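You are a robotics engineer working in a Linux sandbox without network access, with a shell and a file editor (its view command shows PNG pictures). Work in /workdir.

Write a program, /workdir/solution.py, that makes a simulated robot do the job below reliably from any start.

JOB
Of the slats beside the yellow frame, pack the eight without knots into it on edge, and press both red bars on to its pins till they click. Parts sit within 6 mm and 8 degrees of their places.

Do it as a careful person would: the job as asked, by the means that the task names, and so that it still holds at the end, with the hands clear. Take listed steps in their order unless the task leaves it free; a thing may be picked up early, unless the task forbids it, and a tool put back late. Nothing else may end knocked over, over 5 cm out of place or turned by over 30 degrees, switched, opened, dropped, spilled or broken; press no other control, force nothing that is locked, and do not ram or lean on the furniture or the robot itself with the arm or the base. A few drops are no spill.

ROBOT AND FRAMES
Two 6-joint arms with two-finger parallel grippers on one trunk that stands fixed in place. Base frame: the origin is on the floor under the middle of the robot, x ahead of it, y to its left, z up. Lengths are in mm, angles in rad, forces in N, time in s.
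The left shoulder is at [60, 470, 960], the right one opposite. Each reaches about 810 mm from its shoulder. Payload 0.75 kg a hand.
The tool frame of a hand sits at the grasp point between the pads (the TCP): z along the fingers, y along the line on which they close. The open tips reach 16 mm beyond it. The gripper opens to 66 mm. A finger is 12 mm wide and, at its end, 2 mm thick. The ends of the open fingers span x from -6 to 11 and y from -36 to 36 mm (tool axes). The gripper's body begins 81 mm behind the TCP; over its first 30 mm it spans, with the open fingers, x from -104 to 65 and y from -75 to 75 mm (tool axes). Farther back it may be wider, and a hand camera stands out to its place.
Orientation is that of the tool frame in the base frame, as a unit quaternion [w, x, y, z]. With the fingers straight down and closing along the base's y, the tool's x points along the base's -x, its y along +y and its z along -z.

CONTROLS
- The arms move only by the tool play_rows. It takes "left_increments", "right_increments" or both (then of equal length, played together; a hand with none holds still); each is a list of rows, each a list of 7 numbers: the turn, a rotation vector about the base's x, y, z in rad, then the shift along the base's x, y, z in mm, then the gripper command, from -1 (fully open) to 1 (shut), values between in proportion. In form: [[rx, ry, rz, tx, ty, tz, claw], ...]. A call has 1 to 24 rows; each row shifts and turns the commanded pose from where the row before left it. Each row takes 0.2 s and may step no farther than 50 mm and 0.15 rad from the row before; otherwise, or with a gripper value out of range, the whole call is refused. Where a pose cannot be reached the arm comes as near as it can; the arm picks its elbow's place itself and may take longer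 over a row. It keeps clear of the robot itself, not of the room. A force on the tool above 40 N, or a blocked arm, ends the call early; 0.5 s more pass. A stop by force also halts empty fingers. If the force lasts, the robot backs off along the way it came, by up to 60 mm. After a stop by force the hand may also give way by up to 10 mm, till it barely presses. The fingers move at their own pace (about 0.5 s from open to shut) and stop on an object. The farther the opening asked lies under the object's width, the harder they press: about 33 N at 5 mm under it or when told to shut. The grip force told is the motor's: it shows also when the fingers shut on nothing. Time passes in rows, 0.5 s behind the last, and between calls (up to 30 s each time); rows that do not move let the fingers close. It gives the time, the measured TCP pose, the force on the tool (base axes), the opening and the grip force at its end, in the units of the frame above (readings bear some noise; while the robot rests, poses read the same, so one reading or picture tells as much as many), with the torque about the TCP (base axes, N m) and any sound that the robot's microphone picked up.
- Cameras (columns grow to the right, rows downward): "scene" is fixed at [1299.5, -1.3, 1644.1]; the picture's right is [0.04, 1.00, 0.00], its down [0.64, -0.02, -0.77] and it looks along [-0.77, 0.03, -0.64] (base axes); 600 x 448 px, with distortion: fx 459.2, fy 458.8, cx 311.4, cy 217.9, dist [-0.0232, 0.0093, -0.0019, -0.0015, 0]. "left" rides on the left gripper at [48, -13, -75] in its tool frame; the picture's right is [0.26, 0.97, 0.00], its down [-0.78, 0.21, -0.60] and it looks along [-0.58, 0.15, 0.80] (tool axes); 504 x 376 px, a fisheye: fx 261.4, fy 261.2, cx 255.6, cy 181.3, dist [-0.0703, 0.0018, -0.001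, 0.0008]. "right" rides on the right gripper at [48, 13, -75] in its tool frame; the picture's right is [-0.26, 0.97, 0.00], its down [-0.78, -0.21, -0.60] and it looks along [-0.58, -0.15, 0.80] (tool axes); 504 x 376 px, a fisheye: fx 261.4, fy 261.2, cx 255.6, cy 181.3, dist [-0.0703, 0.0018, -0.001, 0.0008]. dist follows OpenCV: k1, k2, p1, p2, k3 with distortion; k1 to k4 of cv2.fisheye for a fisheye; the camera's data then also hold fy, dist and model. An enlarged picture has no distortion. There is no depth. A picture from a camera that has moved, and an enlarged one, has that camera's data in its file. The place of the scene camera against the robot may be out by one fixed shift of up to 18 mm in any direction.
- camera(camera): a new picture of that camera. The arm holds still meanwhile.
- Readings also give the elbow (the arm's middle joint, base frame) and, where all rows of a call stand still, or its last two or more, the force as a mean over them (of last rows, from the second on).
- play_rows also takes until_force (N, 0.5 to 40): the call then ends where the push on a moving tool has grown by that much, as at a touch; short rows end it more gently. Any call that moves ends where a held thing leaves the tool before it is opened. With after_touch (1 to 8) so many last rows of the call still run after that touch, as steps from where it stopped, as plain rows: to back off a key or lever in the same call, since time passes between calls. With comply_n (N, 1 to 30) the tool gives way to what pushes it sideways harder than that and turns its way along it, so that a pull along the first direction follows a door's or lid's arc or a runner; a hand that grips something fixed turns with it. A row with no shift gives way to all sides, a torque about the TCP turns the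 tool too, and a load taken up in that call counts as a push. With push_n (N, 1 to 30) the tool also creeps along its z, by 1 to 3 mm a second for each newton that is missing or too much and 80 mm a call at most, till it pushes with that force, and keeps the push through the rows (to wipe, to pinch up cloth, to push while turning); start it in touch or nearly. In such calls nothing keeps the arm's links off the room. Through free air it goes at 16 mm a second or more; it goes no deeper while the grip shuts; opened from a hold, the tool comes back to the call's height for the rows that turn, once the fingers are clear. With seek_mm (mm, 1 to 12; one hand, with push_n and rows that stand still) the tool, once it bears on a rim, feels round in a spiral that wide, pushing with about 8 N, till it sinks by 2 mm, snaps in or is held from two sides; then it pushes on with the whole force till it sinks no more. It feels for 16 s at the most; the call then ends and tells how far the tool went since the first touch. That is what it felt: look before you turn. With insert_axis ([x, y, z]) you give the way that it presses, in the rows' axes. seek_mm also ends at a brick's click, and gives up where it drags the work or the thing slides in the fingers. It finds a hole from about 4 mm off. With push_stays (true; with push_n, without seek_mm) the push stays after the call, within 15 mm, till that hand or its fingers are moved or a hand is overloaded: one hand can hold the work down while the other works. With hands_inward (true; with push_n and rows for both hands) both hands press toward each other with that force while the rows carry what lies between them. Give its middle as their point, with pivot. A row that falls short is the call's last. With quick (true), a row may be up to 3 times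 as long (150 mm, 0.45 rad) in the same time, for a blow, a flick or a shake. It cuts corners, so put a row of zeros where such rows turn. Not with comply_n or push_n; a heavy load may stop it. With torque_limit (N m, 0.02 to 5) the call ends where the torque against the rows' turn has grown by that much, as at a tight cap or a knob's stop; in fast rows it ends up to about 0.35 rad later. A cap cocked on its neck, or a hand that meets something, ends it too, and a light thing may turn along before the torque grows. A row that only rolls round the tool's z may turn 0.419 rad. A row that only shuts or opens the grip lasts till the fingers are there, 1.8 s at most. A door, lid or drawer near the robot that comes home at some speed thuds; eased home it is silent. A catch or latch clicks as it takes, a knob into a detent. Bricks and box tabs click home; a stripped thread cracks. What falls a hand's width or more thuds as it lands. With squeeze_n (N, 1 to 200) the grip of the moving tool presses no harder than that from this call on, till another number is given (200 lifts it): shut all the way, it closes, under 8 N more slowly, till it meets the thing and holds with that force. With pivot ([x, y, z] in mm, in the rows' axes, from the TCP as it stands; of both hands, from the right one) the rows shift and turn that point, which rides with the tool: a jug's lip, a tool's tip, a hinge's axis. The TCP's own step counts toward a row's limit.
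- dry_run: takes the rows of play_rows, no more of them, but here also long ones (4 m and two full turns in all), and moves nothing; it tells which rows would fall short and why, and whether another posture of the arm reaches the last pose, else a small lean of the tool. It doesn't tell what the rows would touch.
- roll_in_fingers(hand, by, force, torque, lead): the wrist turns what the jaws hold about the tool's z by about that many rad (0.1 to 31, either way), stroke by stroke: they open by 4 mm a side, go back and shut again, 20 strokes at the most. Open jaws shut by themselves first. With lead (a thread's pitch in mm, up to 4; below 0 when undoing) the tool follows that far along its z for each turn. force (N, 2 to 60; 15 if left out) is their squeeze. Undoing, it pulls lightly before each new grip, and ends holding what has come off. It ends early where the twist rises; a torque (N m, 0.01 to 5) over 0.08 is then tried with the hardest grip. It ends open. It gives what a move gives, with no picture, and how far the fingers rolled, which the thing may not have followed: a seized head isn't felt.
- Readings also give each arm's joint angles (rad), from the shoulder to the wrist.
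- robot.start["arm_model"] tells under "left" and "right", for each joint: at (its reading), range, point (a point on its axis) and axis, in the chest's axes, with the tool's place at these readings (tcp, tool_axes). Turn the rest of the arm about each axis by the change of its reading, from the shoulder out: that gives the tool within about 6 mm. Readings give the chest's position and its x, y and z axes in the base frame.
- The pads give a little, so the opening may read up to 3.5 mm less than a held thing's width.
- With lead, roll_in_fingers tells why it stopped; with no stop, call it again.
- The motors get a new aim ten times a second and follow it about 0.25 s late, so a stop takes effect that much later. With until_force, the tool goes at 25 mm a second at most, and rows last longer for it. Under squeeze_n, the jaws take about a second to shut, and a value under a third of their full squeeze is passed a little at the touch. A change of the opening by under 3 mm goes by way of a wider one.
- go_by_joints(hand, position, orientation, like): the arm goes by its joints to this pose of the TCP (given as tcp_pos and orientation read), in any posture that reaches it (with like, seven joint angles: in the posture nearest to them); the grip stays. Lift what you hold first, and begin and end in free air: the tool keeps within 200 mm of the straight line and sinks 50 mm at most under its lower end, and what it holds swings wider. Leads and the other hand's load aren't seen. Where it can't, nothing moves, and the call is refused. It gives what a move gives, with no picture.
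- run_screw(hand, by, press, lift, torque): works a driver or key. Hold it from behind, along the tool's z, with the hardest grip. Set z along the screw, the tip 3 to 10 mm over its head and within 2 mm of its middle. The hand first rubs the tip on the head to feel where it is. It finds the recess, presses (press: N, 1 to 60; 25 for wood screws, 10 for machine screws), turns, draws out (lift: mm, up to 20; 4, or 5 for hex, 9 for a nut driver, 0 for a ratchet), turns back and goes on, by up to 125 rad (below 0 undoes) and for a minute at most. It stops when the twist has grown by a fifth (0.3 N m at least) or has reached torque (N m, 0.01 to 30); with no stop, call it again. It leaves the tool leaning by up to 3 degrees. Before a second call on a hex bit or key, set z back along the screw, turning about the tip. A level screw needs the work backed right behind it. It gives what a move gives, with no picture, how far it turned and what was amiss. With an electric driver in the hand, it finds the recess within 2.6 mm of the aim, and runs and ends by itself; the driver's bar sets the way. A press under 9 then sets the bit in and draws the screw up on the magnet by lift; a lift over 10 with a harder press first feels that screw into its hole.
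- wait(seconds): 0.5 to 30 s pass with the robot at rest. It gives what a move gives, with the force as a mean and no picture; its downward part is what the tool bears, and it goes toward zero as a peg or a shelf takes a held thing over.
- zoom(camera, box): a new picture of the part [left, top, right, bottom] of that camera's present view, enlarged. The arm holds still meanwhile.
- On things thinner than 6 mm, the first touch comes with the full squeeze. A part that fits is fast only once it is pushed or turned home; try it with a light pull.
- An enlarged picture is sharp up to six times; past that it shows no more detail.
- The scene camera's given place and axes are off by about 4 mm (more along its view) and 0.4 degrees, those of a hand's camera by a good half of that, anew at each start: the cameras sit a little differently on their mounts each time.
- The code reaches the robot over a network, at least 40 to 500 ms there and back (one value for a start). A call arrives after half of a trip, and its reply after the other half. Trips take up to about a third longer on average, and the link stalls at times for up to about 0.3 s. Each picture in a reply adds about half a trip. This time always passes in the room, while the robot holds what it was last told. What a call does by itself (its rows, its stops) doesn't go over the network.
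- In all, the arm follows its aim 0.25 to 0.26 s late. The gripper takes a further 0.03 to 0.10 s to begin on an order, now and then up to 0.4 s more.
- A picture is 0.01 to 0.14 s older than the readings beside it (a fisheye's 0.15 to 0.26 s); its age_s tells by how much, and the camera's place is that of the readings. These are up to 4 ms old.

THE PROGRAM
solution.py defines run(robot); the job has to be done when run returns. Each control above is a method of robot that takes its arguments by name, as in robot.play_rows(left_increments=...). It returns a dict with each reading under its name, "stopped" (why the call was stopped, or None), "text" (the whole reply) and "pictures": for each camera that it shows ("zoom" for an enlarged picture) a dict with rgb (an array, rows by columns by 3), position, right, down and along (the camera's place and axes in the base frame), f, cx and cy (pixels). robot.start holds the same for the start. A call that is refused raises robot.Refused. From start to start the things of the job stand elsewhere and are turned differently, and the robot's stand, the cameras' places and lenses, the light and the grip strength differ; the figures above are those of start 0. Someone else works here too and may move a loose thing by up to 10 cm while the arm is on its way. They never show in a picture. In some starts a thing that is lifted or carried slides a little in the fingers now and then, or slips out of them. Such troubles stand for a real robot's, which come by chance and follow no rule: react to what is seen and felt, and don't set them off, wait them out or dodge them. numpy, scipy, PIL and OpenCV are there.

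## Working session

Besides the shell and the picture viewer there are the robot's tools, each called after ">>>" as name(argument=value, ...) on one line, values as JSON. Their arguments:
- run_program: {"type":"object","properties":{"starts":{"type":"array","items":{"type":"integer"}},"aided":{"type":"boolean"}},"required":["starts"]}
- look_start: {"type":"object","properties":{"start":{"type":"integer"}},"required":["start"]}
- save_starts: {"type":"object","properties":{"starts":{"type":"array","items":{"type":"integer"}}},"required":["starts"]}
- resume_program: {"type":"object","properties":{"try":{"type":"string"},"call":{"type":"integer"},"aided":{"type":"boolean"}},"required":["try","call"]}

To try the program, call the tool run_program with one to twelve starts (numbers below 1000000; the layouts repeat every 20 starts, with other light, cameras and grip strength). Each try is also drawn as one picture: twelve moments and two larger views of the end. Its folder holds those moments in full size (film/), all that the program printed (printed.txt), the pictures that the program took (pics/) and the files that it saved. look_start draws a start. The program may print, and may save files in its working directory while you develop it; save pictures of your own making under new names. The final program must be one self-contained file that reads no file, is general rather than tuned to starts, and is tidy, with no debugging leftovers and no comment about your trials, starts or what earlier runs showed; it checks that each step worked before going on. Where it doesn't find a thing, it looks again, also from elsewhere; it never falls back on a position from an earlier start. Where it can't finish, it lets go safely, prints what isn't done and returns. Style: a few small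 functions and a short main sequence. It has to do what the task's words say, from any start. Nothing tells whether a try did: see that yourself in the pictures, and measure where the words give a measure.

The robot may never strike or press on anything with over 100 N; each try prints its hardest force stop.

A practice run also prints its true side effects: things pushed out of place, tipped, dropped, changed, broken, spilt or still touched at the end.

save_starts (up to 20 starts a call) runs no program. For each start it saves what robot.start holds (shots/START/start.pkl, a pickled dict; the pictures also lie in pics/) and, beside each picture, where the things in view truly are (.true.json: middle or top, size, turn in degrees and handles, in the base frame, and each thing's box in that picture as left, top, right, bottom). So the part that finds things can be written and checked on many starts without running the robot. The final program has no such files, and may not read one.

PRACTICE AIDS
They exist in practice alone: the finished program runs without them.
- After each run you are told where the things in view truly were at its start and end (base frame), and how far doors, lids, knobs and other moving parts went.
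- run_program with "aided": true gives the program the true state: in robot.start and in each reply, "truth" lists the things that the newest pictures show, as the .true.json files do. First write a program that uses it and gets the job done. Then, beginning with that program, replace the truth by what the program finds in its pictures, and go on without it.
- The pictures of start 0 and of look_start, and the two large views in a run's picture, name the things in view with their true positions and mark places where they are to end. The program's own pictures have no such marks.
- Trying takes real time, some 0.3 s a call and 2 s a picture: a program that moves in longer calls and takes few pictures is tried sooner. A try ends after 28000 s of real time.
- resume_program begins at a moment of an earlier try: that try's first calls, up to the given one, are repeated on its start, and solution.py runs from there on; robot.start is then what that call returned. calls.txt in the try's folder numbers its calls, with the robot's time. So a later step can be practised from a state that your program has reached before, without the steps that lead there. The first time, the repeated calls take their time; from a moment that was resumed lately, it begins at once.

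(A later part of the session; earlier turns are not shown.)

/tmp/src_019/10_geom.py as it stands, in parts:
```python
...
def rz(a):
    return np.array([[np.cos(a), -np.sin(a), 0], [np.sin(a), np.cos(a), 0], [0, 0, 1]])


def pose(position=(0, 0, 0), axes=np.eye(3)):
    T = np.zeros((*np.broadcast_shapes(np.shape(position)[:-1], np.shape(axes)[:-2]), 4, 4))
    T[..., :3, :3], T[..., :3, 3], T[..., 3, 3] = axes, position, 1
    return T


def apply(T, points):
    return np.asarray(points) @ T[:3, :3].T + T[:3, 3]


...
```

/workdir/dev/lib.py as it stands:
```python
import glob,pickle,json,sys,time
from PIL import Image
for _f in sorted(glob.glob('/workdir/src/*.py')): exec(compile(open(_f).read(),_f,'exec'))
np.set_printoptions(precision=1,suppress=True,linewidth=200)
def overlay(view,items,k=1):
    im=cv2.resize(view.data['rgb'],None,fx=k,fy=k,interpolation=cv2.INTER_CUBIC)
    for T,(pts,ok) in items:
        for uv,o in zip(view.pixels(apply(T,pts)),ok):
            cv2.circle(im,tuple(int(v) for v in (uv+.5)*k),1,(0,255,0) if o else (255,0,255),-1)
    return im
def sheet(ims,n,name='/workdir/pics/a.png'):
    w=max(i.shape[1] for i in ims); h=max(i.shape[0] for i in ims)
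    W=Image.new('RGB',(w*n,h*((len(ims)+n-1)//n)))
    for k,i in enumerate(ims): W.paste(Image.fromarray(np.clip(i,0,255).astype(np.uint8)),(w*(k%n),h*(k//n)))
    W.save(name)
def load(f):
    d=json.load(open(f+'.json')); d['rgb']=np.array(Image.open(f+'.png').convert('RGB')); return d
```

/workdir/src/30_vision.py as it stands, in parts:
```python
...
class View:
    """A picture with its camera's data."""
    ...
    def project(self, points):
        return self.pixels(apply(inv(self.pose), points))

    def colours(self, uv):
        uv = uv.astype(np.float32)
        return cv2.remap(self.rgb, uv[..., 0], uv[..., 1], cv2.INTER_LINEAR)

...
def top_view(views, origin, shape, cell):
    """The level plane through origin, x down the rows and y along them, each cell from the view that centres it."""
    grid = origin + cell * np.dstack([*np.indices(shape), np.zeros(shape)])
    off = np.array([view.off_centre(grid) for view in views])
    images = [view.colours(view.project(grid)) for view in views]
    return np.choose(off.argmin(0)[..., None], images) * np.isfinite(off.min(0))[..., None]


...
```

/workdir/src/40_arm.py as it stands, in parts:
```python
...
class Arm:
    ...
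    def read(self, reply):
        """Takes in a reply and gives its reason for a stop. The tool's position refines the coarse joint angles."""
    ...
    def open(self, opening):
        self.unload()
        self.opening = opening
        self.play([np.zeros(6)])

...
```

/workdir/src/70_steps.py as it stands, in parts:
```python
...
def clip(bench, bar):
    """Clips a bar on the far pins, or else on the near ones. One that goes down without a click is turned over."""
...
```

>>> run_program(starts=[60,62,57], aided=true)

```text
start 60: the program ran to its end; ended at 501 s after 193 calls; force stops 0; side effects: none; picture: runs/020_start60/film.png
truly, at the start (base frame, mm): pack frame middle [504.0, 97.0, 840.0], turned -95.0 degrees; clean short slat middle [560.0, 239.0, 807.0], turned -2.0 degrees; clean short slat middle [524.0, 321.0, 807.0], turned 1.0 degrees; clean short slat middle [540.0, 464.0, 807.0], turned -4.0 degrees; clean short slat middle [486.0, 555.0, 807.0], turned 1.0 degrees; clean short slat middle [480.0, -57.0, 807.0], turned -3.0 degrees; clean short slat middle [502.0, -217.0, 807.0], turned 4.0 degrees; clean short slat middle [505.0, -294.0, 807.0], turned 1.0 degrees; clean short slat middle [485.0, -380.0, 807.0], turned -10.0 degrees; keeper bar middle [454.0, 647.0, 808.0], turned -18.0 degrees; keeper bar middle [518.0, -496.0, 808.0], turned 10.0 degrees; knotty short slat middle [503.0, -130.0, 807.0], turned 1.0 degrees; meter on key middle [678.0, -170.0, 825.0], slid to -0.0 (shut 0.0, open 2.0); rubber stamp middle [680.0, -260.0, 839.0], turned -82.0 degrees; moisture meter middle [710.0, -170.0, 813.0], turned -90.0 degrees
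truly, at the end (base frame, mm): pack frame middle [504.0, 97.0, 840.0], turned -95.0 degrees; clean short slat middle [560.0, 239.0, 807.0], turned -2.0 degrees; clean short slat middle [505.0, 316.0, 807.0], turned 0.0 degrees; clean short slat middle [540.0, 464.0, 807.0], turned -4.0 degrees; clean short slat middle [486.0, 555.0, 807.0], turned 1.0 degrees; clean short slat middle [480.0, -57.0, 807.0], turned -3.0 degrees; clean short slat middle [508.0, -595.0, 807.0], turned 0.0 degrees; clean short slat middle [505.0, -294.0, 807.0], turned 1.0 degrees; clean short slat middle [485.0, -380.0, 807.0], turned -10.0 degrees; keeper bar middle [454.0, 647.0, 808.0], turned -18.0 degrees; keeper bar middle [518.0, -496.0, 808.0], turned 10.0 degrees; knotty short slat middle [504.0, 397.0, 807.0], turned -3.0 degrees; knotty short slat middle [504.0, -124.0, 807.0], turned -2.0 degrees
truly, parts that move: meter on key slides from 0 (shut) to 2 (open) mm: -0 at the start, -0 to -0 on the way, -0 at the end

start 62: the program ran to its end; ended at 373 s after 92 calls; force stops 0; side effects: none; picture: runs/020_start62/film.png
truly, at the start (base frame, mm): pack frame middle [446.0, 91.0, 840.0], turned -91.0 degrees; clean short slat middle [488.0, 228.0, 807.0], turned 1.0 degrees; clean short slat middle [391.0, 311.0, 807.0], turned 2.0 degrees; clean short slat middle [388.0, 470.0, 807.0], turned -1.0 degrees; clean short slat middle [418.0, 560.0, 807.0], turned 8.0 degrees; clean short slat middle [432.0, -37.0, 807.0], turned -2.0 degrees; clean short slat middle [407.0, -207.0, 807.0], turned -5.0 degrees; clean short slat middle [393.0, -294.0, 807.0], turned 1.0 degrees; clean short slat middle [384.0, -403.0, 807.0], turned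 2.0 degrees; keeper bar middle [391.0, 636.0, 808.0], turned -179.0 degrees; keeper bar middle [416.0, -518.0, 808.0], turned -4.0 degrees; knotty short slat middle [403.0, -130.0, 807.0], turned 1.0 degrees; meter on key middle [578.0, -170.0, 825.0], slid to -0.0 (shut 0.0, open 2.0); knotty short slat middle [404.0, 392.0, 807.0], turned 0.0 degrees; rubber stamp middle [580.0, -260.0, 839.0], turned -82.0 degrees; moisture meter middle [610.0, -170.0, 813.0], turned -90.0 degrees
truly, at the end (base frame, mm): pack frame middle [446.0, 91.0, 840.0], turned -91.0 degrees; clean short slat middle [488.0, 228.0, 807.0], turned 1.0 degrees; clean short slat middle [391.0, 311.0, 807.0], turned 2.0 degrees; clean short slat middle [388.0, 470.0, 807.0], turned -1.0 degrees; clean short slat middle [418.0, 560.0, 807.0], turned 8.0 degrees; clean short slat middle [432.0, -37.0, 807.0], turned -2.0 degrees; clean short slat middle [407.0, -207.0, 807.0], turned -5.0 degrees; clean short slat middle [393.0, -294.0, 807.0], turned 1.0 degrees; clean short slat middle [384.0, -403.0, 807.0], turned 2.0 degrees; keeper bar middle [391.0, 636.0, 808.0], turned -179.0 degrees; keeper bar middle [416.0, -518.0, 808.0], turned -4.0 degrees; knotty short slat middle [404.0, 392.0, 807.0], turned 0.0 degrees; knotty short slat middle [403.0, -130.0, 807.0], turned 1.0 degrees; wood crumb middle [584.0, 461.0, 802.0], turned -68.0 degrees; rubber stamp middle [580.0, -260.0, 839.0], turned -82.0 degrees; ink pad middle [620.0, -370.0, 808.0], turned -90.0 degrees
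truly, parts that move: meter on key slides from 0 (shut) to 2 (open) mm: -0 at the start, -0 to -0 on the way, -0 at the end

start 57: the program ran to its end; ended at 428 s after 189 calls; force stops 0; side effects: none; picture: runs/020_start57/film.png
truly, at the start (base frame, mm): pack frame middle [514.0, 26.0, 840.0], turned 88.0 degrees; clean short slat middle [447.0, 183.0, 807.0], turned 0.0 degrees; clean short slat middle [414.0, 273.0, 807.0], turned 1.0 degrees; clean short slat middle [394.0, 410.0, 807.0], turned 0.0 degrees; clean short slat middle [404.0, 495.0, 807.0], turned -1.0 degrees; clean short slat middle [385.0, -104.0, 807.0], turned 4.0 degrees; clean short slat middle [385.0, -256.0, 807.0], turned 3.0 degrees; clean short slat middle [377.0, -334.0, 807.0], turned 0.0 degrees; clean short slat middle [387.0, -421.0, 807.0], turned -8.0 degrees; keeper bar middle [362.0, 584.0, 808.0], turned -14.0 degrees; keeper bar middle [375.0, -549.0, 808.0], turned -139.0 degrees; knotty short slat middle [403.0, -180.0, 807.0], turned 1.0 degrees; meter on key middle [578.0, -220.0, 825.0], slid to -0.0 (shut 0.0, open 2.0); knotty short slat middle [403.0, 342.0, 807.0], turned 0.0 degrees; rubber stamp middle [580.0, -310.0, 839.0], turned -82.0 degrees; moisture meter middle [610.0, -220.0, 813.0], turned -90.0 degrees
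truly, at the end (base frame, mm): pack frame middle [514.0, 26.0, 840.0], turned 88.0 degrees; clean short slat middle [447.0, 183.0, 807.0], turned 0.0 degrees; clean short slat middle [401.0, 266.0, 807.0], turned 0.0 degrees; clean short slat middle [394.0, 410.0, 807.0], turned 0.0 degrees; clean short slat middle [404.0, 495.0, 807.0], turned -1.0 degrees; clean short slat middle [385.0, -104.0, 807.0], turned 4.0 degrees; clean short slat middle [404.0, -252.0, 807.0], turned -180.0 degrees; clean short slat middle [377.0, -334.0, 807.0], turned 0.0 degrees; clean short slat middle [387.0, -421.0, 807.0], turned -8.0 degrees; keeper bar middle [362.0, 584.0, 808.0], turned -14.0 degrees; keeper bar middle [375.0, -549.0, 808.0], turned -139.0 degrees; knotty short slat middle [402.0, 348.0, 807.0], turned 1.0 degrees; knotty short slat middle [402.0, -173.0, 807.0], turned 3.0 degrees; rubber stamp middle [580.0, -310.0, 839.0], turned -82.0 degrees; wood crumb middle [584.0, 411.0, 802.0], turned -68.0 degrees; ink pad middle [620.0, -420.0, 808.0], turned -90.0 degrees
truly, parts that move: meter on key slides from 0 (shut) to 2 (open) mm: -0 at the start, -0 to -0 on the way, -0 at the end
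```

```bash
cd /workdir && for s in 60 62 57; do echo == $s; grep -E "GAP|SLID|NOW|TROUBLE|Error|survey|search|shut|REPLY" runs/020_start$s/log.txt | cut -c1-150; done; tail -20 runs/020_start62/log.txt | cut -c1-200
```

```text
== 60
  38   97.2 survey [8, 2, 2] [504.6  91.9 805.6] -4.4
  54  151.8   shut l 49.6 23.0 [-0.1  0.1  0.  -0.4  0.2 -0.5]
  79  183.3 survey [8, 2, 2] [504.   92.1 805.2] -4.4
  79  183.3 GAP 1.0234676205627018
  86  236.1 SLID [ -1.  -15.4  -0.1]
  89  236.1 NOW [-0.  -0.1  1.5 -3.  -5.3 -0.3]
 103  257.1   shut l 49.2 23.3 [ 0.3 -0.1  0.5  0.1  0.9 -0.6]
 121  283.3 survey [8, 2, 2] [504.   92.1 805.2] -4.4
 134  345.1   shut r 49.5 22.8 [ 0.2  0.  -0.  -0.1 -0.1 -0.5]
 157  373.1 survey [8, 2, 2] [504.   92.1 805.2] -4.4
 157  373.1 GAP 5.785514031483644
 157  373.1 SLID [0. 0. 0.]
 160  373.1 NOW [-0.  -0.1  0.  -0.7 -0.2 -0.4]
 172  425.8   shut r 49.3 22.9 [ 0.  -0.1 -0.  -0.  -0.4 -0.7]
 193  471.1 survey [8, 2, 2] [504.   92.1 805.2] -4.4
== 62
  43  121.5 search 0 0
  49  145.6 search -130 0
  55  178.0 search 130 0
  59  198.6 search -260 0
  63  226.3 search 260 0
  67  245.5 search -390 0
  71  266.7 search 390 0
  75  292.8 search -520 0
  79  308.6 search 520 0
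  85  335.4 search -650 0
  91  359.5 search 650 0
  92  359.5 survey [0, 0, 0] [444.2  88.2 791.6] -1.1
== 57
  39   90.8 survey [8, 2, 2] [505.5  38.6 800.7] -2.2
  51  132.2   shut l 49.2 33.1 [-0.1  0.1  0.  -0.2  0.  -0.4]
  76  156.8 survey [8, 2, 2] [505.4  38.7 800.6] -2.2
  76  156.8 GAP 7.77969190019153
  83  205.2 SLID [ -0.2 -15.1  -0.3]
  86  205.2 NOW [-0.4 -0.1  0.2  2.1 -2.3 -0.8]
 100  222.6   shut l 49.2 32.2 [-0.1  0.1 -0.3 -0.3  0.  -0.5]
 118  244.5 survey [8, 2, 2] [505.4  38.7 800.6] -2.2
 133  296.6   shut r 49.3 32.8 [-0.   0.  -0.1  0.  -0.1 -0. ]
 154  317.6 survey [8, 2, 2] [505.4  38.7 800.6] -2.2
 154  317.6 GAP 6.27230623283732
 154  317.6 SLID [0. 0. 0.]
 157  317.6 NOW [-0.  -0.   0.  -0.   0.3 -0.5]
 169  364.6   shut r 48.9 33.2 [ 0.1  0.  -0.1  0.   0.1 -0.1]
 189  398.8 survey [8, 2, 2] [505.4  38.7 800.6] -2.2
  11   31.5 look001 calibrate l 366/389 483/561 ends 109/125 cam [-1.3  1.1  4.1 -3.9 -8.  -7.5] frame[ 0.  -0.  -0.   0.1 -0.   0.1]
  14   38.2 look002 calibrate l 510/582 482/562 ends 147/170 cam [-0.4 -0.1  0.  -2.5  0.8 -1.5] frame[ 0.  -0.   0.   0.  -0.   0.1]
  17   44.1 look003 calibrate l 445/475 463/548 ends 108/126 cam [-0.1 -0.1 -0.   0.4 -0.2 -0.7] frame[-0.  -0.   0.   0.  -0.   0.1]
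  23   62.6 look004 calibrate r 367/390 471/558 ends 116/131 cam [ 3.1  2.  -3.8 -3.4 -3.1 -6.1] frame[-0.  -0.  -0.   0.  -0.   0.1]
  26   69.4 look005 calibrate r 519/595 460/547 ends 135/148 cam [ 0.5 -0.2 -0.  -0.9  1.9  0.9] frame[-0. -0. -0.  0. -0.  0.]
  29   75.5 look006 calibrate r 450/506 398/487 ends 80/95 cam [-0.3  0.   0.   0.   0.6 -1.5] frame[ 0.  -0.  -0.   0.  -0.   0.1]
  43  121.5 search 0 0
  49  145.6 search -130 0
  55  178.0 search 130 0
  59  198.6 search -260 0
  63  226.3 search 260 0
  67  245.5 search -390 0
  71  266.7 search 390 0
  75  292.8 search -520 0
  79  308.6 search 520 0
  85  335.4 search -650 0
  91  359.5 search 650 0
  92  359.5 survey [0, 0, 0] [444.2  88.2 791.6] -1.1
  92  359.5 END
```

```bash
cd /workdir && python - <<'E'
exec(open('dev/lib.py').read())
fs=sorted(glob.glob('runs/020_start62/pics/*.png'))
print([f.split('/')[-1] for f in fs][:28])
ims=[np.array(Image.open(f).convert('RGB')) for f in [fs[1],fs[5]]+[f for f in fs if 'zoom' in f][8:10]]
sheet(ims,2,'/tmp/a.png')
E
```

```text
['000_left.png', '000_right.png', '000_scene.png', '009_scene.png', '010_zoom.png', '013_left.png', '014_zoom.png', '017_left.png', '018_zoom.png', '021_left.png', '022_zoom.png', '029_right.png', '030_zoom.png', '033_right.png', '034_zoom.png', '037_right.png', '038_zoom.png', '042_zoom.png', '043_zoom.png', '044_zoom.png', '045_zoom.png', '046_zoom.png', '047_zoom.png', '051_zoom.png', '052_left.png', '059_zoom.png', '060_right.png', '067_zoom.png']
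```

View /tmp/a.png

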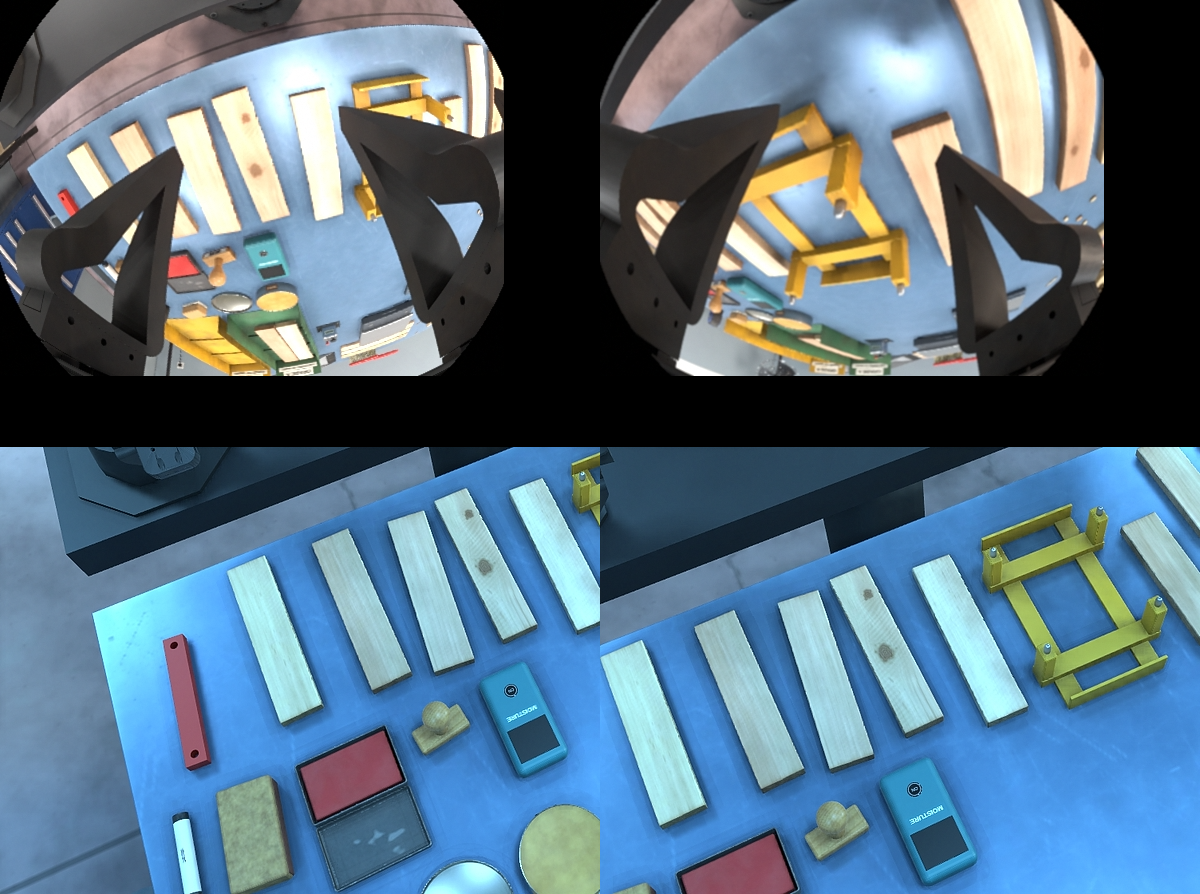

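>>> save_starts(starts=[62,100,101,102,103,104,105,106,107,108,109,110,111,112,113,114,115,116,117,118])

```text
shots/62: start.pkl, pics/000_scene.true.json, pics/000_right.true.json, pics/000_left.true.json
shots/100: start.pkl, pics/000_scene.true.json, pics/000_right.true.json, pics/000_left.true.json
shots/101: start.pkl, pics/000_scene.true.json, pics/000_right.true.json, pics/000_left.true.json
shots/102: start.pkl, pics/000_scene.true.json, pics/000_right.true.json, pics/000_left.true.json
shots/103: start.pkl, pics/000_scene.true.json, pics/000_right.true.json, pics/000_left.true.json
shots/104: start.pkl, pics/000_scene.true.json, pics/000_right.true.json, pics/000_left.true.json
shots/105: start.pkl, pics/000_scene.true.json, pics/000_right.true.json, pics/000_left.true.json
shots/106: start.pkl, pics/000_scene.true.json, pics/000_right.true.json, pics/000_left.true.json
shots/107: start.pkl, pics/000_scene.true.json, pics/000_right.true.json, pics/000_left.true.json
shots/108: start.pkl, pics/000_scene.true.json, pics/000_right.true.json, pics/000_left.true.json
shots/109: start.pkl, pics/000_scene.true.json, pics/000_right.true.json, pics/000_left.true.json
shots/110: start.pkl, pics/000_scene.true.json, pics/000_right.true.json, pics/000_left.true.json
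shots/111: start.pkl, pics/000_scene.true.json, pics/000_right.true.json, pics/000_left.true.json
shots/112: start.pkl, pics/000_scene.true.json, pics/000_right.true.json, pics/000_left.true.json
shots/113: start.pkl, pics/000_scene.true.json, pics/000_right.true.json, pics/000_left.true.json
shots/114: start.pkl, pics/000_scene.true.json, pics/000_right.true.json, pics/000_left.true.json
shots/115: start.pkl, pics/000_scene.true.json, pics/000_right.true.json, pics/000_left.true.json
shots/116: start.pkl, pics/000_scene.true.json, pics/000_right.true.json, pics/000_left.true.json
shots/117: start.pkl, pics/000_scene.true.json, pics/000_right.true.json, pics/000_left.true.json
shots/118: start.pkl, pics/000_scene.true.json, pics/000_right.true.json, pics/000_left.true.json
```

>>> save_starts(starts=[119,120,121,122,123,124,125,126,127,128,129,130,131,132,133,134,135,136,137,138])

```text
shots/119: start.pkl, pics/000_scene.true.json, pics/000_right.true.json, pics/000_left.true.json
shots/120: start.pkl, pics/000_scene.true.json, pics/000_right.true.json, pics/000_left.true.json
shots/121: start.pkl, pics/000_scene.true.json, pics/000_right.true.json, pics/000_left.true.json
shots/122: start.pkl, pics/000_scene.true.json, pics/000_right.true.json, pics/000_left.true.json
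shots/123: start.pkl, pics/000_scene.true.json, pics/000_right.true.json, pics/000_left.true.json
shots/124: start.pkl, pics/000_scene.true.json, pics/000_right.true.json, pics/000_left.true.json
shots/125: start.pkl, pics/000_scene.true.json, pics/000_right.true.json, pics/000_left.true.json
shots/126: start.pkl, pics/000_scene.true.json, pics/000_right.true.json, pics/000_left.true.json
shots/127: start.pkl, pics/000_scene.true.json, pics/000_right.true.json, pics/000_left.true.json
shots/128: start.pkl, pics/000_scene.true.json, pics/000_right.true.json, pics/000_left.true.json
shots/129: start.pkl, pics/000_scene.true.json, pics/000_right.true.json, pics/000_left.true.json
shots/130: start.pkl, pics/000_scene.true.json, pics/000_right.true.json, pics/000_left.true.json
shots/131: start.pkl, pics/000_scene.true.json, pics/000_right.true.json, pics/000_left.true.json
shots/132: start.pkl, pics/000_scene.true.json, pics/000_right.true.json, pics/000_left.true.json
shots/133: start.pkl, pics/000_scene.true.json, pics/000_right.true.json, pics/000_left.true.json
shots/134: start.pkl, pics/000_scene.true.json, pics/000_right.true.json, pics/000_left.true.json
shots/135: start.pkl, pics/000_scene.true.json, pics/000_right.true.json, pics/000_left.true.json
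shots/136: start.pkl, pics/000_scene.true.json, pics/000_right.true.json, pics/000_left.true.json
shots/137: start.pkl, pics/000_scene.true.json, pics/000_right.true.json, pics/000_left.true.json
shots/138: start.pkl, pics/000_scene.true.json, pics/000_right.true.json, pics/000_left.true.json
```

>>> save_starts(starts=[139,140,141,142,143,144,145,146,147,148,149,150,151,152,153,154,155,156,157,158])

```text
shots/139: start.pkl, pics/000_scene.true.json, pics/000_right.true.json, pics/000_left.true.json
shots/140: start.pkl, pics/000_scene.true.json, pics/000_right.true.json, pics/000_left.true.json
shots/141: start.pkl, pics/000_scene.true.json, pics/000_right.true.json, pics/000_left.true.json
shots/142: start.pkl, pics/000_scene.true.json, pics/000_right.true.json, pics/000_left.true.json
shots/143: start.pkl, pics/000_scene.true.json, pics/000_right.true.json, pics/000_left.true.json
shots/144: start.pkl, pics/000_scene.true.json, pics/000_right.true.json, pics/000_left.true.json
shots/145: start.pkl, pics/000_scene.true.json, pics/000_right.true.json, pics/000_left.true.json
shots/146: start.pkl, pics/000_scene.true.json, pics/000_right.true.json, pics/000_left.true.json
shots/147: start.pkl, pics/000_scene.true.json, pics/000_right.true.json, pics/000_left.true.json
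shots/148: start.pkl, pics/000_scene.true.json, pics/000_right.true.json, pics/000_left.true.json
shots/149: start.pkl, pics/000_scene.true.json, pics/000_right.true.json, pics/000_left.true.json
shots/150: start.pkl, pics/000_scene.true.json, pics/000_right.true.json, pics/000_left.true.json
shots/151: start.pkl, pics/000_scene.true.json, pics/000_right.true.json, pics/000_left.true.json
shots/152: start.pkl, pics/000_scene.true.json, pics/000_right.true.json, pics/000_left.true.json
shots/153: start.pkl, pics/000_scene.true.json, pics/000_right.true.json, pics/000_left.true.json
shots/154: start.pkl, pics/000_scene.true.json, pics/000_right.true.json, pics/000_left.true.json
shots/155: start.pkl, pics/000_scene.true.json, pics/000_right.true.json, pics/000_left.true.json
shots/156: start.pkl, pics/000_scene.true.json, pics/000_right.true.json, pics/000_left.true.json
shots/157: start.pkl, pics/000_scene.true.json, pics/000_right.true.json, pics/000_left.true.json
shots/158: start.pkl, pics/000_scene.true.json, pics/000_right.true.json, pics/000_left.true.json
```

>>> save_starts(starts=[159,160,161,162,163,164,165,166,167,168,169,170,171,172,173,174,175,176,177,178])

```text
shots/159: start.pkl, pics/000_scene.true.json, pics/000_right.true.json, pics/000_left.true.json
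shots/160: start.pkl, pics/000_scene.true.json, pics/000_right.true.json, pics/000_left.true.json
shots/161: start.pkl, pics/000_scene.true.json, pics/000_right.true.json, pics/000_left.true.json
shots/162: start.pkl, pics/000_scene.true.json, pics/000_right.true.json, pics/000_left.true.json
shots/163: start.pkl, pics/000_scene.true.json, pics/000_right.true.json, pics/000_left.true.json
shots/164: start.pkl, pics/000_scene.true.json, pics/000_right.true.json, pics/000_left.true.json
shots/165: start.pkl, pics/000_scene.true.json, pics/000_right.true.json, pics/000_left.true.json
shots/166: start.pkl, pics/000_scene.true.json, pics/000_right.true.json, pics/000_left.true.json
shots/167: start.pkl, pics/000_scene.true.json, pics/000_right.true.json, pics/000_left.true.json
shots/168: start.pkl, pics/000_scene.true.json, pics/000_right.true.json, pics/000_left.true.json
shots/169: start.pkl, pics/000_scene.true.json, pics/000_right.true.json, pics/000_left.true.json
shots/170: start.pkl, pics/000_scene.true.json, pics/000_right.true.json, pics/000_left.true.json
shots/171: start.pkl, pics/000_scene.true.json, pics/000_right.true.json, pics/000_left.true.json
shots/172: start.pkl, pics/000_scene.true.json, pics/000_right.true.json, pics/000_left.true.json
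shots/173: start.pkl, pics/000_scene.true.json, pics/000_right.true.json, pics/000_left.true.json
shots/174: start.pkl, pics/000_scene.true.json, pics/000_right.true.json, pics/000_left.true.json
shots/175: start.pkl, pics/000_scene.true.json, pics/000_right.true.json, pics/000_left.true.json
shots/176: start.pkl, pics/000_scene.true.json, pics/000_right.true.json, pics/000_left.true.json
shots/177: start.pkl, pics/000_scene.true.json, pics/000_right.true.json, pics/000_left.true.json
shots/178: start.pkl, pics/000_scene.true.json, pics/000_right.true.json, pics/000_left.true.json
```

```bash
cd /workdir && cat > dev/t24.py <<'E'
exec(open('dev/lib.py').read())
import os
S=sorted(map(int,os.listdir('shots'))); rows=[]
for s in S:
    st=pickle.load(open(f'shots/{s}/start.pkl','rb')); v=View(st['pictures']['scene']); rgb=st['pictures']['scene']['rgb']
    tr=json.load(open(glob.glob(f'shots/{s}/pics/*scene.true.json')[0])); tr=tr if isinstance(tr,list) else tr['things']
    def col(k):
        c=[]
        for t in tr:
            if k in t['name']:
                T=pose(t['centre'],rz(np.radians(t.get('yaw',0)))); c+=list(v.colours(v.project(apply(T,[[x,0,8] for x in(-40,0,40)]))[None])[0])
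        return np.median(c,0) if c else np.zeros(3)
    f=[t for t in tr if 'frame' in t['name']][0]
    tab=np.median(top_view([v],np.array([f['centre'][0]-100,-500,800]),(60,100),10).reshape(-1,3),0)
    rows.append((s,col('clean'),col('keeper'),tab,rgb))
rows.sort(key=lambda r:(r[1][0]-r[1][2])/r[1].sum())
for r in rows[:10]+rows[45:50]+rows[-8:]: print(r[0],r[1].astype(int),r[2].astype(int),r[3].astype(int))
sheet([cv2.resize(r[4],None,fx=.5,fy=.5,interpolation=cv2.INTER_AREA) for r in rows[:10]+rows[-10:]],5,'/tmp/a.png')
E
python dev/t24.py
```

```text
62 [177 226 234] [156 110 139] [ 74 148 214]
5 [254 251 228] [249  93  84] [136 165 192]
16 [254 247 228] [186  64  62] [128 164 203]
104 [231 228 207] [221  90  83] [124 159 178]
173 [239 230 203] [179  57  55] [111 151 184]
119 [234 228 199] [190  70  67] [117 149 175]
9 [235 216 199] [198  94 107] [106 145 186]
0 [231 219 193] [210  85  84] [107 143 173]
117 [249 239 208] [237 113 116] [102 141 162]
102 [218 205 182] [146  56  56] [ 99 132 159]
110 [250 223 189] [185  54  49] [109 142 166]
111 [245 216 185] [210  91  94] [113 143 171]
174 [201 174 151] [168  58  56] [ 82 109 133]
124 [246 212 184] [208  85  88] [107 136 166]
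107 [253 225 188] [157  72  75] [109 143 165]
152 [202 161 133] [107  66  75] [100 128 152]
10 [229 186 150] [174 114 115] [101 122 137]
147 [225 184 146] [200  71  65] [ 93 111 127]
130 [215 176 138] [103 108 134] [127 154 176]
165 [227 181 146] [182  60  53] [105 121 138]
116 [187 153 120] [178  70  62] [77 91 96]
128 [215 172 137] [133  61  64] [ 93 109 126]
4 [204 167 126] [144  87  87] [ 90 108 115]
```

View /tmp/a.png

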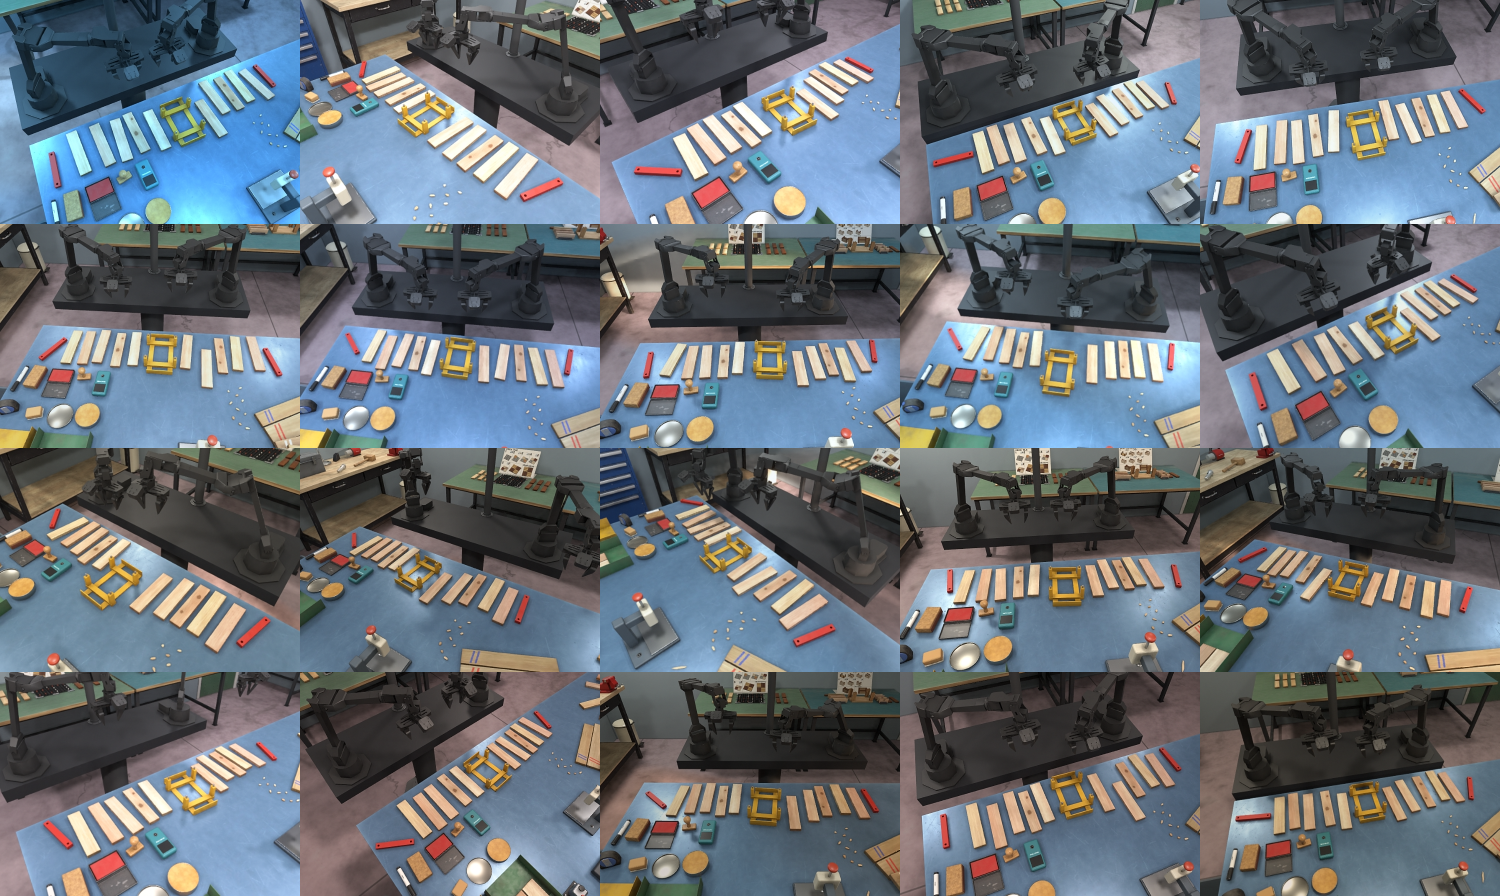

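```bash
cd /workdir && cat > dev/t25.py <<'E'
exec(open('dev/lib.py').read())
import os
S=sorted(map(int,os.listdir('shots'))); R={k:[] for k in('scene','left','right')}
for s in S:
    st=pickle.load(open(f'shots/{s}/start.pkl','rb'))
    for k in R:
        rgb=st['pictures'][k]['rgb'].astype(float); v=View(st['pictures'][k])
        if k=='scene':
            g=top_view([v],np.array([-20,-400,833]),(16,80),10).reshape(-1,3); g=g[g.sum(1)>0]
        else:
            h=rgb[230:330]; g=np.vstack([h[:,60:150].reshape(-1,3),h[:,370:450].reshape(-1,3)]); g=g[(g.max(1)<110)&(g.max(1)>15)]
        m=np.median(g+np.random.uniform(-.5,.5,g.shape),0); R[k].append((s,m[0]/m[1],m[2]/m[1],m[1],rgb))
for k in R:
    a=np.array([r[:4] for r in R[k]]); print(k,np.percentile(a[:,1:],[0,2,10,50,90,98,100],axis=0).T.round(2).tolist())
    d=np.abs(np.log(a[:,1:3]/np.median(a[:,1:3],0))).sum(1); o=np.argsort(-d)[:5]; print('  ',[(int(a[i,0]),*a[i,1:].round(2).tolist()) for i in o])
    R[k]=[R[k][i] for i in o]
sheet([cv2.resize(r[4],(300,224),interpolation=cv2.INTER_AREA) for k in R for r in R[k]],5,'/tmp/a.png')
E
python dev/t25.py
```

```text
scene [[0.61, 0.89, 0.93, 0.98, 1.03, 1.05, 1.07], [0.91, 0.95, 0.99, 1.04, 1.1, 1.12, 1.29], [38.63, 43.19, 47.86, 58.2, 73.72, 86.15, 121.57]]
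   [(62, 0.61, 1.29, 69.94), (4, 1.05, 0.91, 44.03), (9, 0.91, 1.16, 56.68), (165, 1.07, 0.98, 51.16), (117, 0.88, 1.09, 73.6)]
left [[0.91, 0.94, 0.96, 1.01, 1.11, 1.14, 1.17], [0.88, 0.91, 0.94, 0.99, 1.06, 1.09, 1.14], [21.99, 24.39, 26.16, 31.68, 39.36, 45.36, 50.77]]
   [(101, 0.91, 1.14, 34.16), (108, 1.15, 0.88, 31.65), (5, 1.14, 0.91, 39.07), (165, 1.11, 0.9, 31.62), (164, 1.14, 0.93, 30.21)]
right [[0.89, 0.9, 0.93, 1.0, 1.07, 1.11, 1.19], [0.89, 0.93, 0.95, 1.01, 1.07, 1.11, 1.13], [22.2, 24.27, 25.9, 32.19, 44.13, 48.33, 70.65]]
   [(139, 1.19, 0.94, 24.2), (105, 1.17, 0.95, 30.91), (156, 1.09, 0.9, 28.65), (4, 1.07, 0.89, 32.53), (173, 0.9, 1.1, 30.49)]
```

View /tmp/a.png

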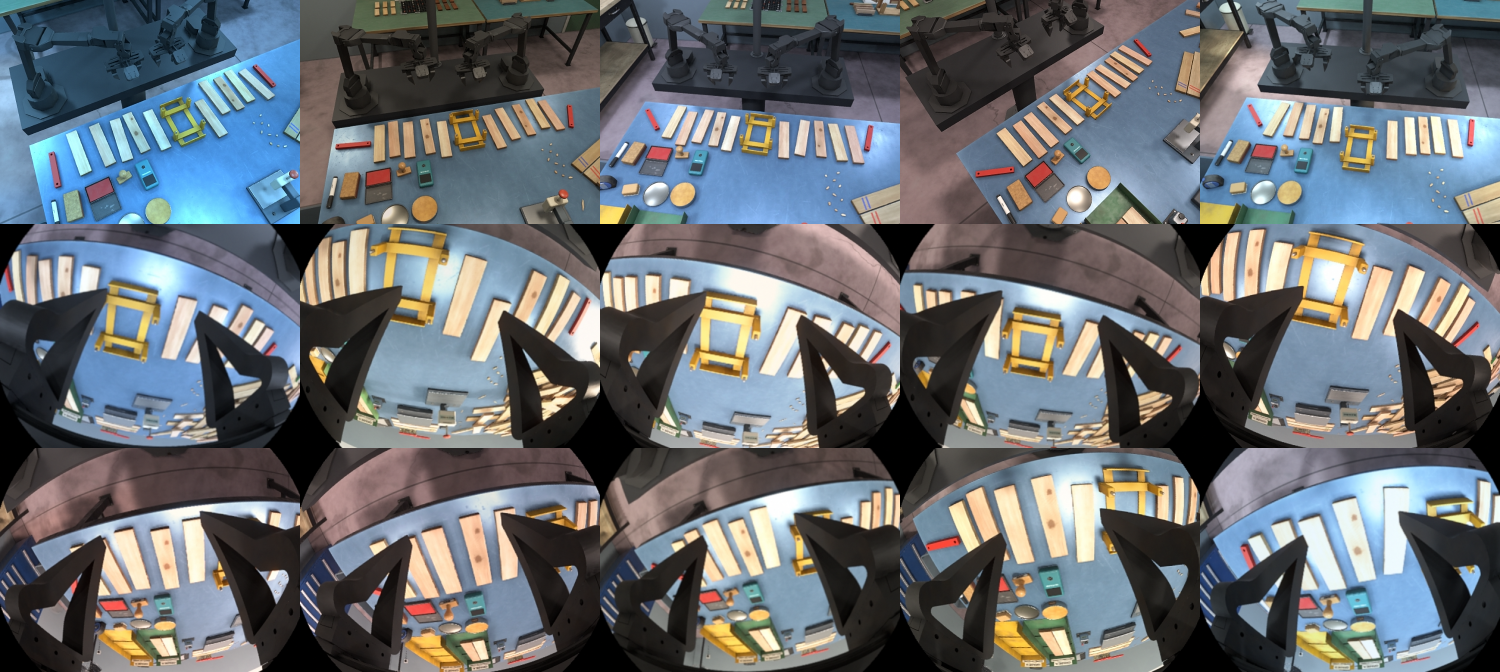

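```bash
cd /workdir && cat > dev/t26.py <<'E'
exec(open('dev/lib.py').read())
import os
S=sorted(map(int,os.listdir('shots'))); R={k:[] for k in('scene','left','right')}
for s in S:
    st=pickle.load(open(f'shots/{s}/start.pkl','rb'))
    for k in R:
        rgb=st['pictures'][k]['rgb'].astype(float); v=View(st['pictures'][k])
        if k=='scene':
            g=top_view([v],np.array([-20,-400,833]),(16,80),10).reshape(-1,3); g=g[g.sum(1)>0]
        else:
            h=rgb[230:330]; g=np.vstack([h[:,60:150].reshape(-1,3),h[:,370:450].reshape(-1,3)]); g=g[(g.max(1)<110)&(g.max(1)>15)]
        m=np.median(g+np.random.uniform(-.5,.5,g.shape),0)
        tr=json.load(open(glob.glob(f'shots/{s}/pics/*{k}.true.json')[0])); tr=tr if isinstance(tr,list) else tr['things']
        c=[]
        for t in tr:
            if 'clean' in t['name']:
                b=t['box']; u,w=int((b[0]+b[2])/2),int((b[1]+b[3])/2); p=np.median(rgb[w-2:w+3,u-2:u+3].reshape(-1,3),0)
                if p.min()>110 and p[0]>160 and b[2]-b[0]>25: c.append(p)
        if c:
            c=np.array(c); warm=lambda x:(x[:,0]-x[:,2]+np.clip(x[:,0]-225,0,20))/(x.sum(1)+30); i=warm(c).argmin()
            R[k].append((warm(c)[i],warm(np.clip(c*m.mean()/m,0,255))[i],s,c[i].astype(int).tolist(),(m/m.mean()).round(2).tolist(),np.percentile(rgb,99.9,axis=(0,1)).astype(int).tolist()))
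for k in R:
    print(k)
    for r in sorted(R[k])[:7]: print('  %.3f %.3f'%r[:2],*r[2:])
    print(' after');
    for r in sorted(R[k],key=lambda r:r[1])[:4]: print('  %.3f %.3f'%r[:2],*r[2:])
E
python dev/t26.py
```

```text
numpy/_core/fromnumeric.py:3860: RuntimeWarning: Mean of empty slice.
  return _methods._mean(a, axis=axis, dtype=dtype,
numpy/_core/_methods.py:136: RuntimeWarning: invalid value encountered in divide
  ret = um.true_divide(
Traceback (most recent call last):
  File "/workdir/dev/t26.py", line 17, in <module>
    b=t['box']; u,w=int((b[0]+b[2])/2),int((b[1]+b[3])/2); p=np.median(rgb[w-2:w+3,u-2:u+3].reshape(-1,3),0)
      ~^^^^^^^
KeyError: 'box'
```

```bash
cd /workdir && head -c 500 shots/173/pics/000_right.true.json; python - <<'E'
import json
d=json.load(open('/workdir/shots/173/pics/000_right.true.json')); d=d if isinstance(d,list) else d['things']
print([(t['name'][:12],list(t)[-1]) for t in d][:14])
E
```

```text
{"time_s": 0.0, "things": [{"name": "pack frame", "centre": [543.0, 0.0, 840.0], "size": [156.0, 234.0, 80.0], "yaw": -89.0, "tilt": 0, "foot_top_z": [800.0, 880.0], "box": [362, 62, 480, 232]}, {"name": "clean short slat", "centre": [486.0, 124.0, 807.0], "size": [220.0, 50.0, 15.0], "yaw": -1.0, "tilt": 0, "foot_top_z": [800.0, 815.0], "box": [437, 32, 506, 143]}, {"name": "clean short slat", "centre": [521.0, 212.0, 807.0], "size": [220.0, 50.0, 15.0], "yaw": 5.0, "tilt": 0, "foot_top_z": [80[('pack frame', 'box'), ('clean short ', 'box'), ('clean short ', 'box'), ('clean short ', 'box'), ('clean short ', 'foot_top_z'), ('clean short ', 'box'), ('clean short ', 'box'), ('clean short ', 'box'), ('clean short ', 'box'), ('keeper bar', 'foot_top_z'), ('keeper bar', 'box'), ('knotty short', 'box'), ('knotty short', 'box'), ('meter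 on key', 'shut_open')]
```

```bash
cd /workdir && sed -i "s/if 'clean' in t\['name'\]:/if 'clean' in t['name'] and 'box' in t:/" dev/t26.py && python dev/t26.py 2>&1 | grep -v "Warn\|_methods\|true_div"
```

```text
scene
  -0.117 0.130 62 [168, 232, 247] [0.63, 1.03, 1.34] [197, 255, 255]
  0.026 0.049 16 [255, 255, 254] [0.95, 0.98, 1.07] [255, 255, 255]
  0.030 0.102 102 [222, 220, 202] [0.92, 1.0, 1.08] [234, 241, 237]
  0.030 0.040 141 [255, 255, 251] [0.97, 1.0, 1.03] [255, 255, 255]
  0.031 0.120 178 [215, 214, 195] [0.89, 1.01, 1.1] [240, 255, 255]
  0.036 0.092 104 [230, 226, 210] [0.94, 1.0, 1.05] [242, 253, 255]
  0.037 0.043 5 [255, 255, 246] [0.99, 0.99, 1.02] [255, 255, 255]
 after
  0.038 0.020 168 [255, 255, 245] [1.02, 1.02, 0.96] [255, 255, 255]
  0.030 0.040 141 [255, 255, 251] [0.97, 1.0, 1.03] [255, 255, 255]
  0.037 0.043 5 [255, 255, 246] [0.99, 0.99, 1.02] [255, 255, 255]
  0.052 0.045 155 [255, 253, 235] [1.02, 0.98, 1.0] [255, 255, 255]
left
  0.022 -0.009 13 [224, 222, 209] [1.06, 0.97, 0.96] [228, 223, 222]
  0.025 0.015 129 [255, 255, 255] [1.03, 0.99, 0.97] [255, 255, 255]
  0.025 0.040 16 [255, 255, 255] [0.97, 0.98, 1.05] [255, 255, 255]
  0.025 0.041 173 [255, 255, 255] [0.95, 1.0, 1.05] [255, 255, 255]
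  0.025 0.032 2 [231, 227, 219] [0.99, 1.0, 1.01] [255, 255, 255]
  0.026 -0.007 161 [255, 255, 254] [1.08, 0.97, 0.95] [255, 255, 255]
  0.027 0.037 117 [254, 255, 253] [0.97, 1.0, 1.03] [255, 255, 255]
 after
  0.053 -0.033 1 [243, 242, 222] [1.11, 0.98, 0.91] [255, 255, 255]
  0.068 -0.030 5 [252, 242, 221] [1.12, 0.98, 0.89] [255, 251, 243]
  0.037 -0.018 154 [187, 178, 166] [1.1, 0.99, 0.92] [255, 255, 255]
  0.043 -0.012 168 [245, 238, 233] [1.06, 0.99, 0.95] [247, 240, 238]
right
  -0.018 -0.014 144 [172, 170, 182] [0.99, 1.0, 1.01] [255, 255, 255]
  -0.007 0.060 173 [236, 248, 252] [0.9, 1.0, 1.1] [243, 253, 255]
  0.000 0.016 135 [223, 229, 223] [0.97, 1.02, 1.01] [227, 232, 227]
  0.000 0.061 121 [227, 235, 229] [0.94, 1.0, 1.06] [233, 245, 255]
  0.003 -0.005 170 [226, 229, 225] [1.01, 1.0, 0.99] [231, 229, 233]
  0.003 -0.025 108 [213, 213, 211] [1.04, 1.01, 0.95] [220, 218, 218]
  0.005 0.058 125 [211, 213, 208] [0.93, 0.99, 1.08] [215, 219, 224]
 after
  0.010 -0.027 168 [228, 226, 224] [1.06, 0.99, 0.95] [242, 233, 228]
  0.074 -0.026 139 [255, 248, 219] [1.14, 0.95, 0.9] [255, 255, 248]
  0.003 -0.025 108 [213, 213, 211] [1.04, 1.01, 0.95] [220, 218, 218]
  0.014 -0.024 5 [232, 233, 229] [1.05, 0.99, 0.96] [238, 236, 234]
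```

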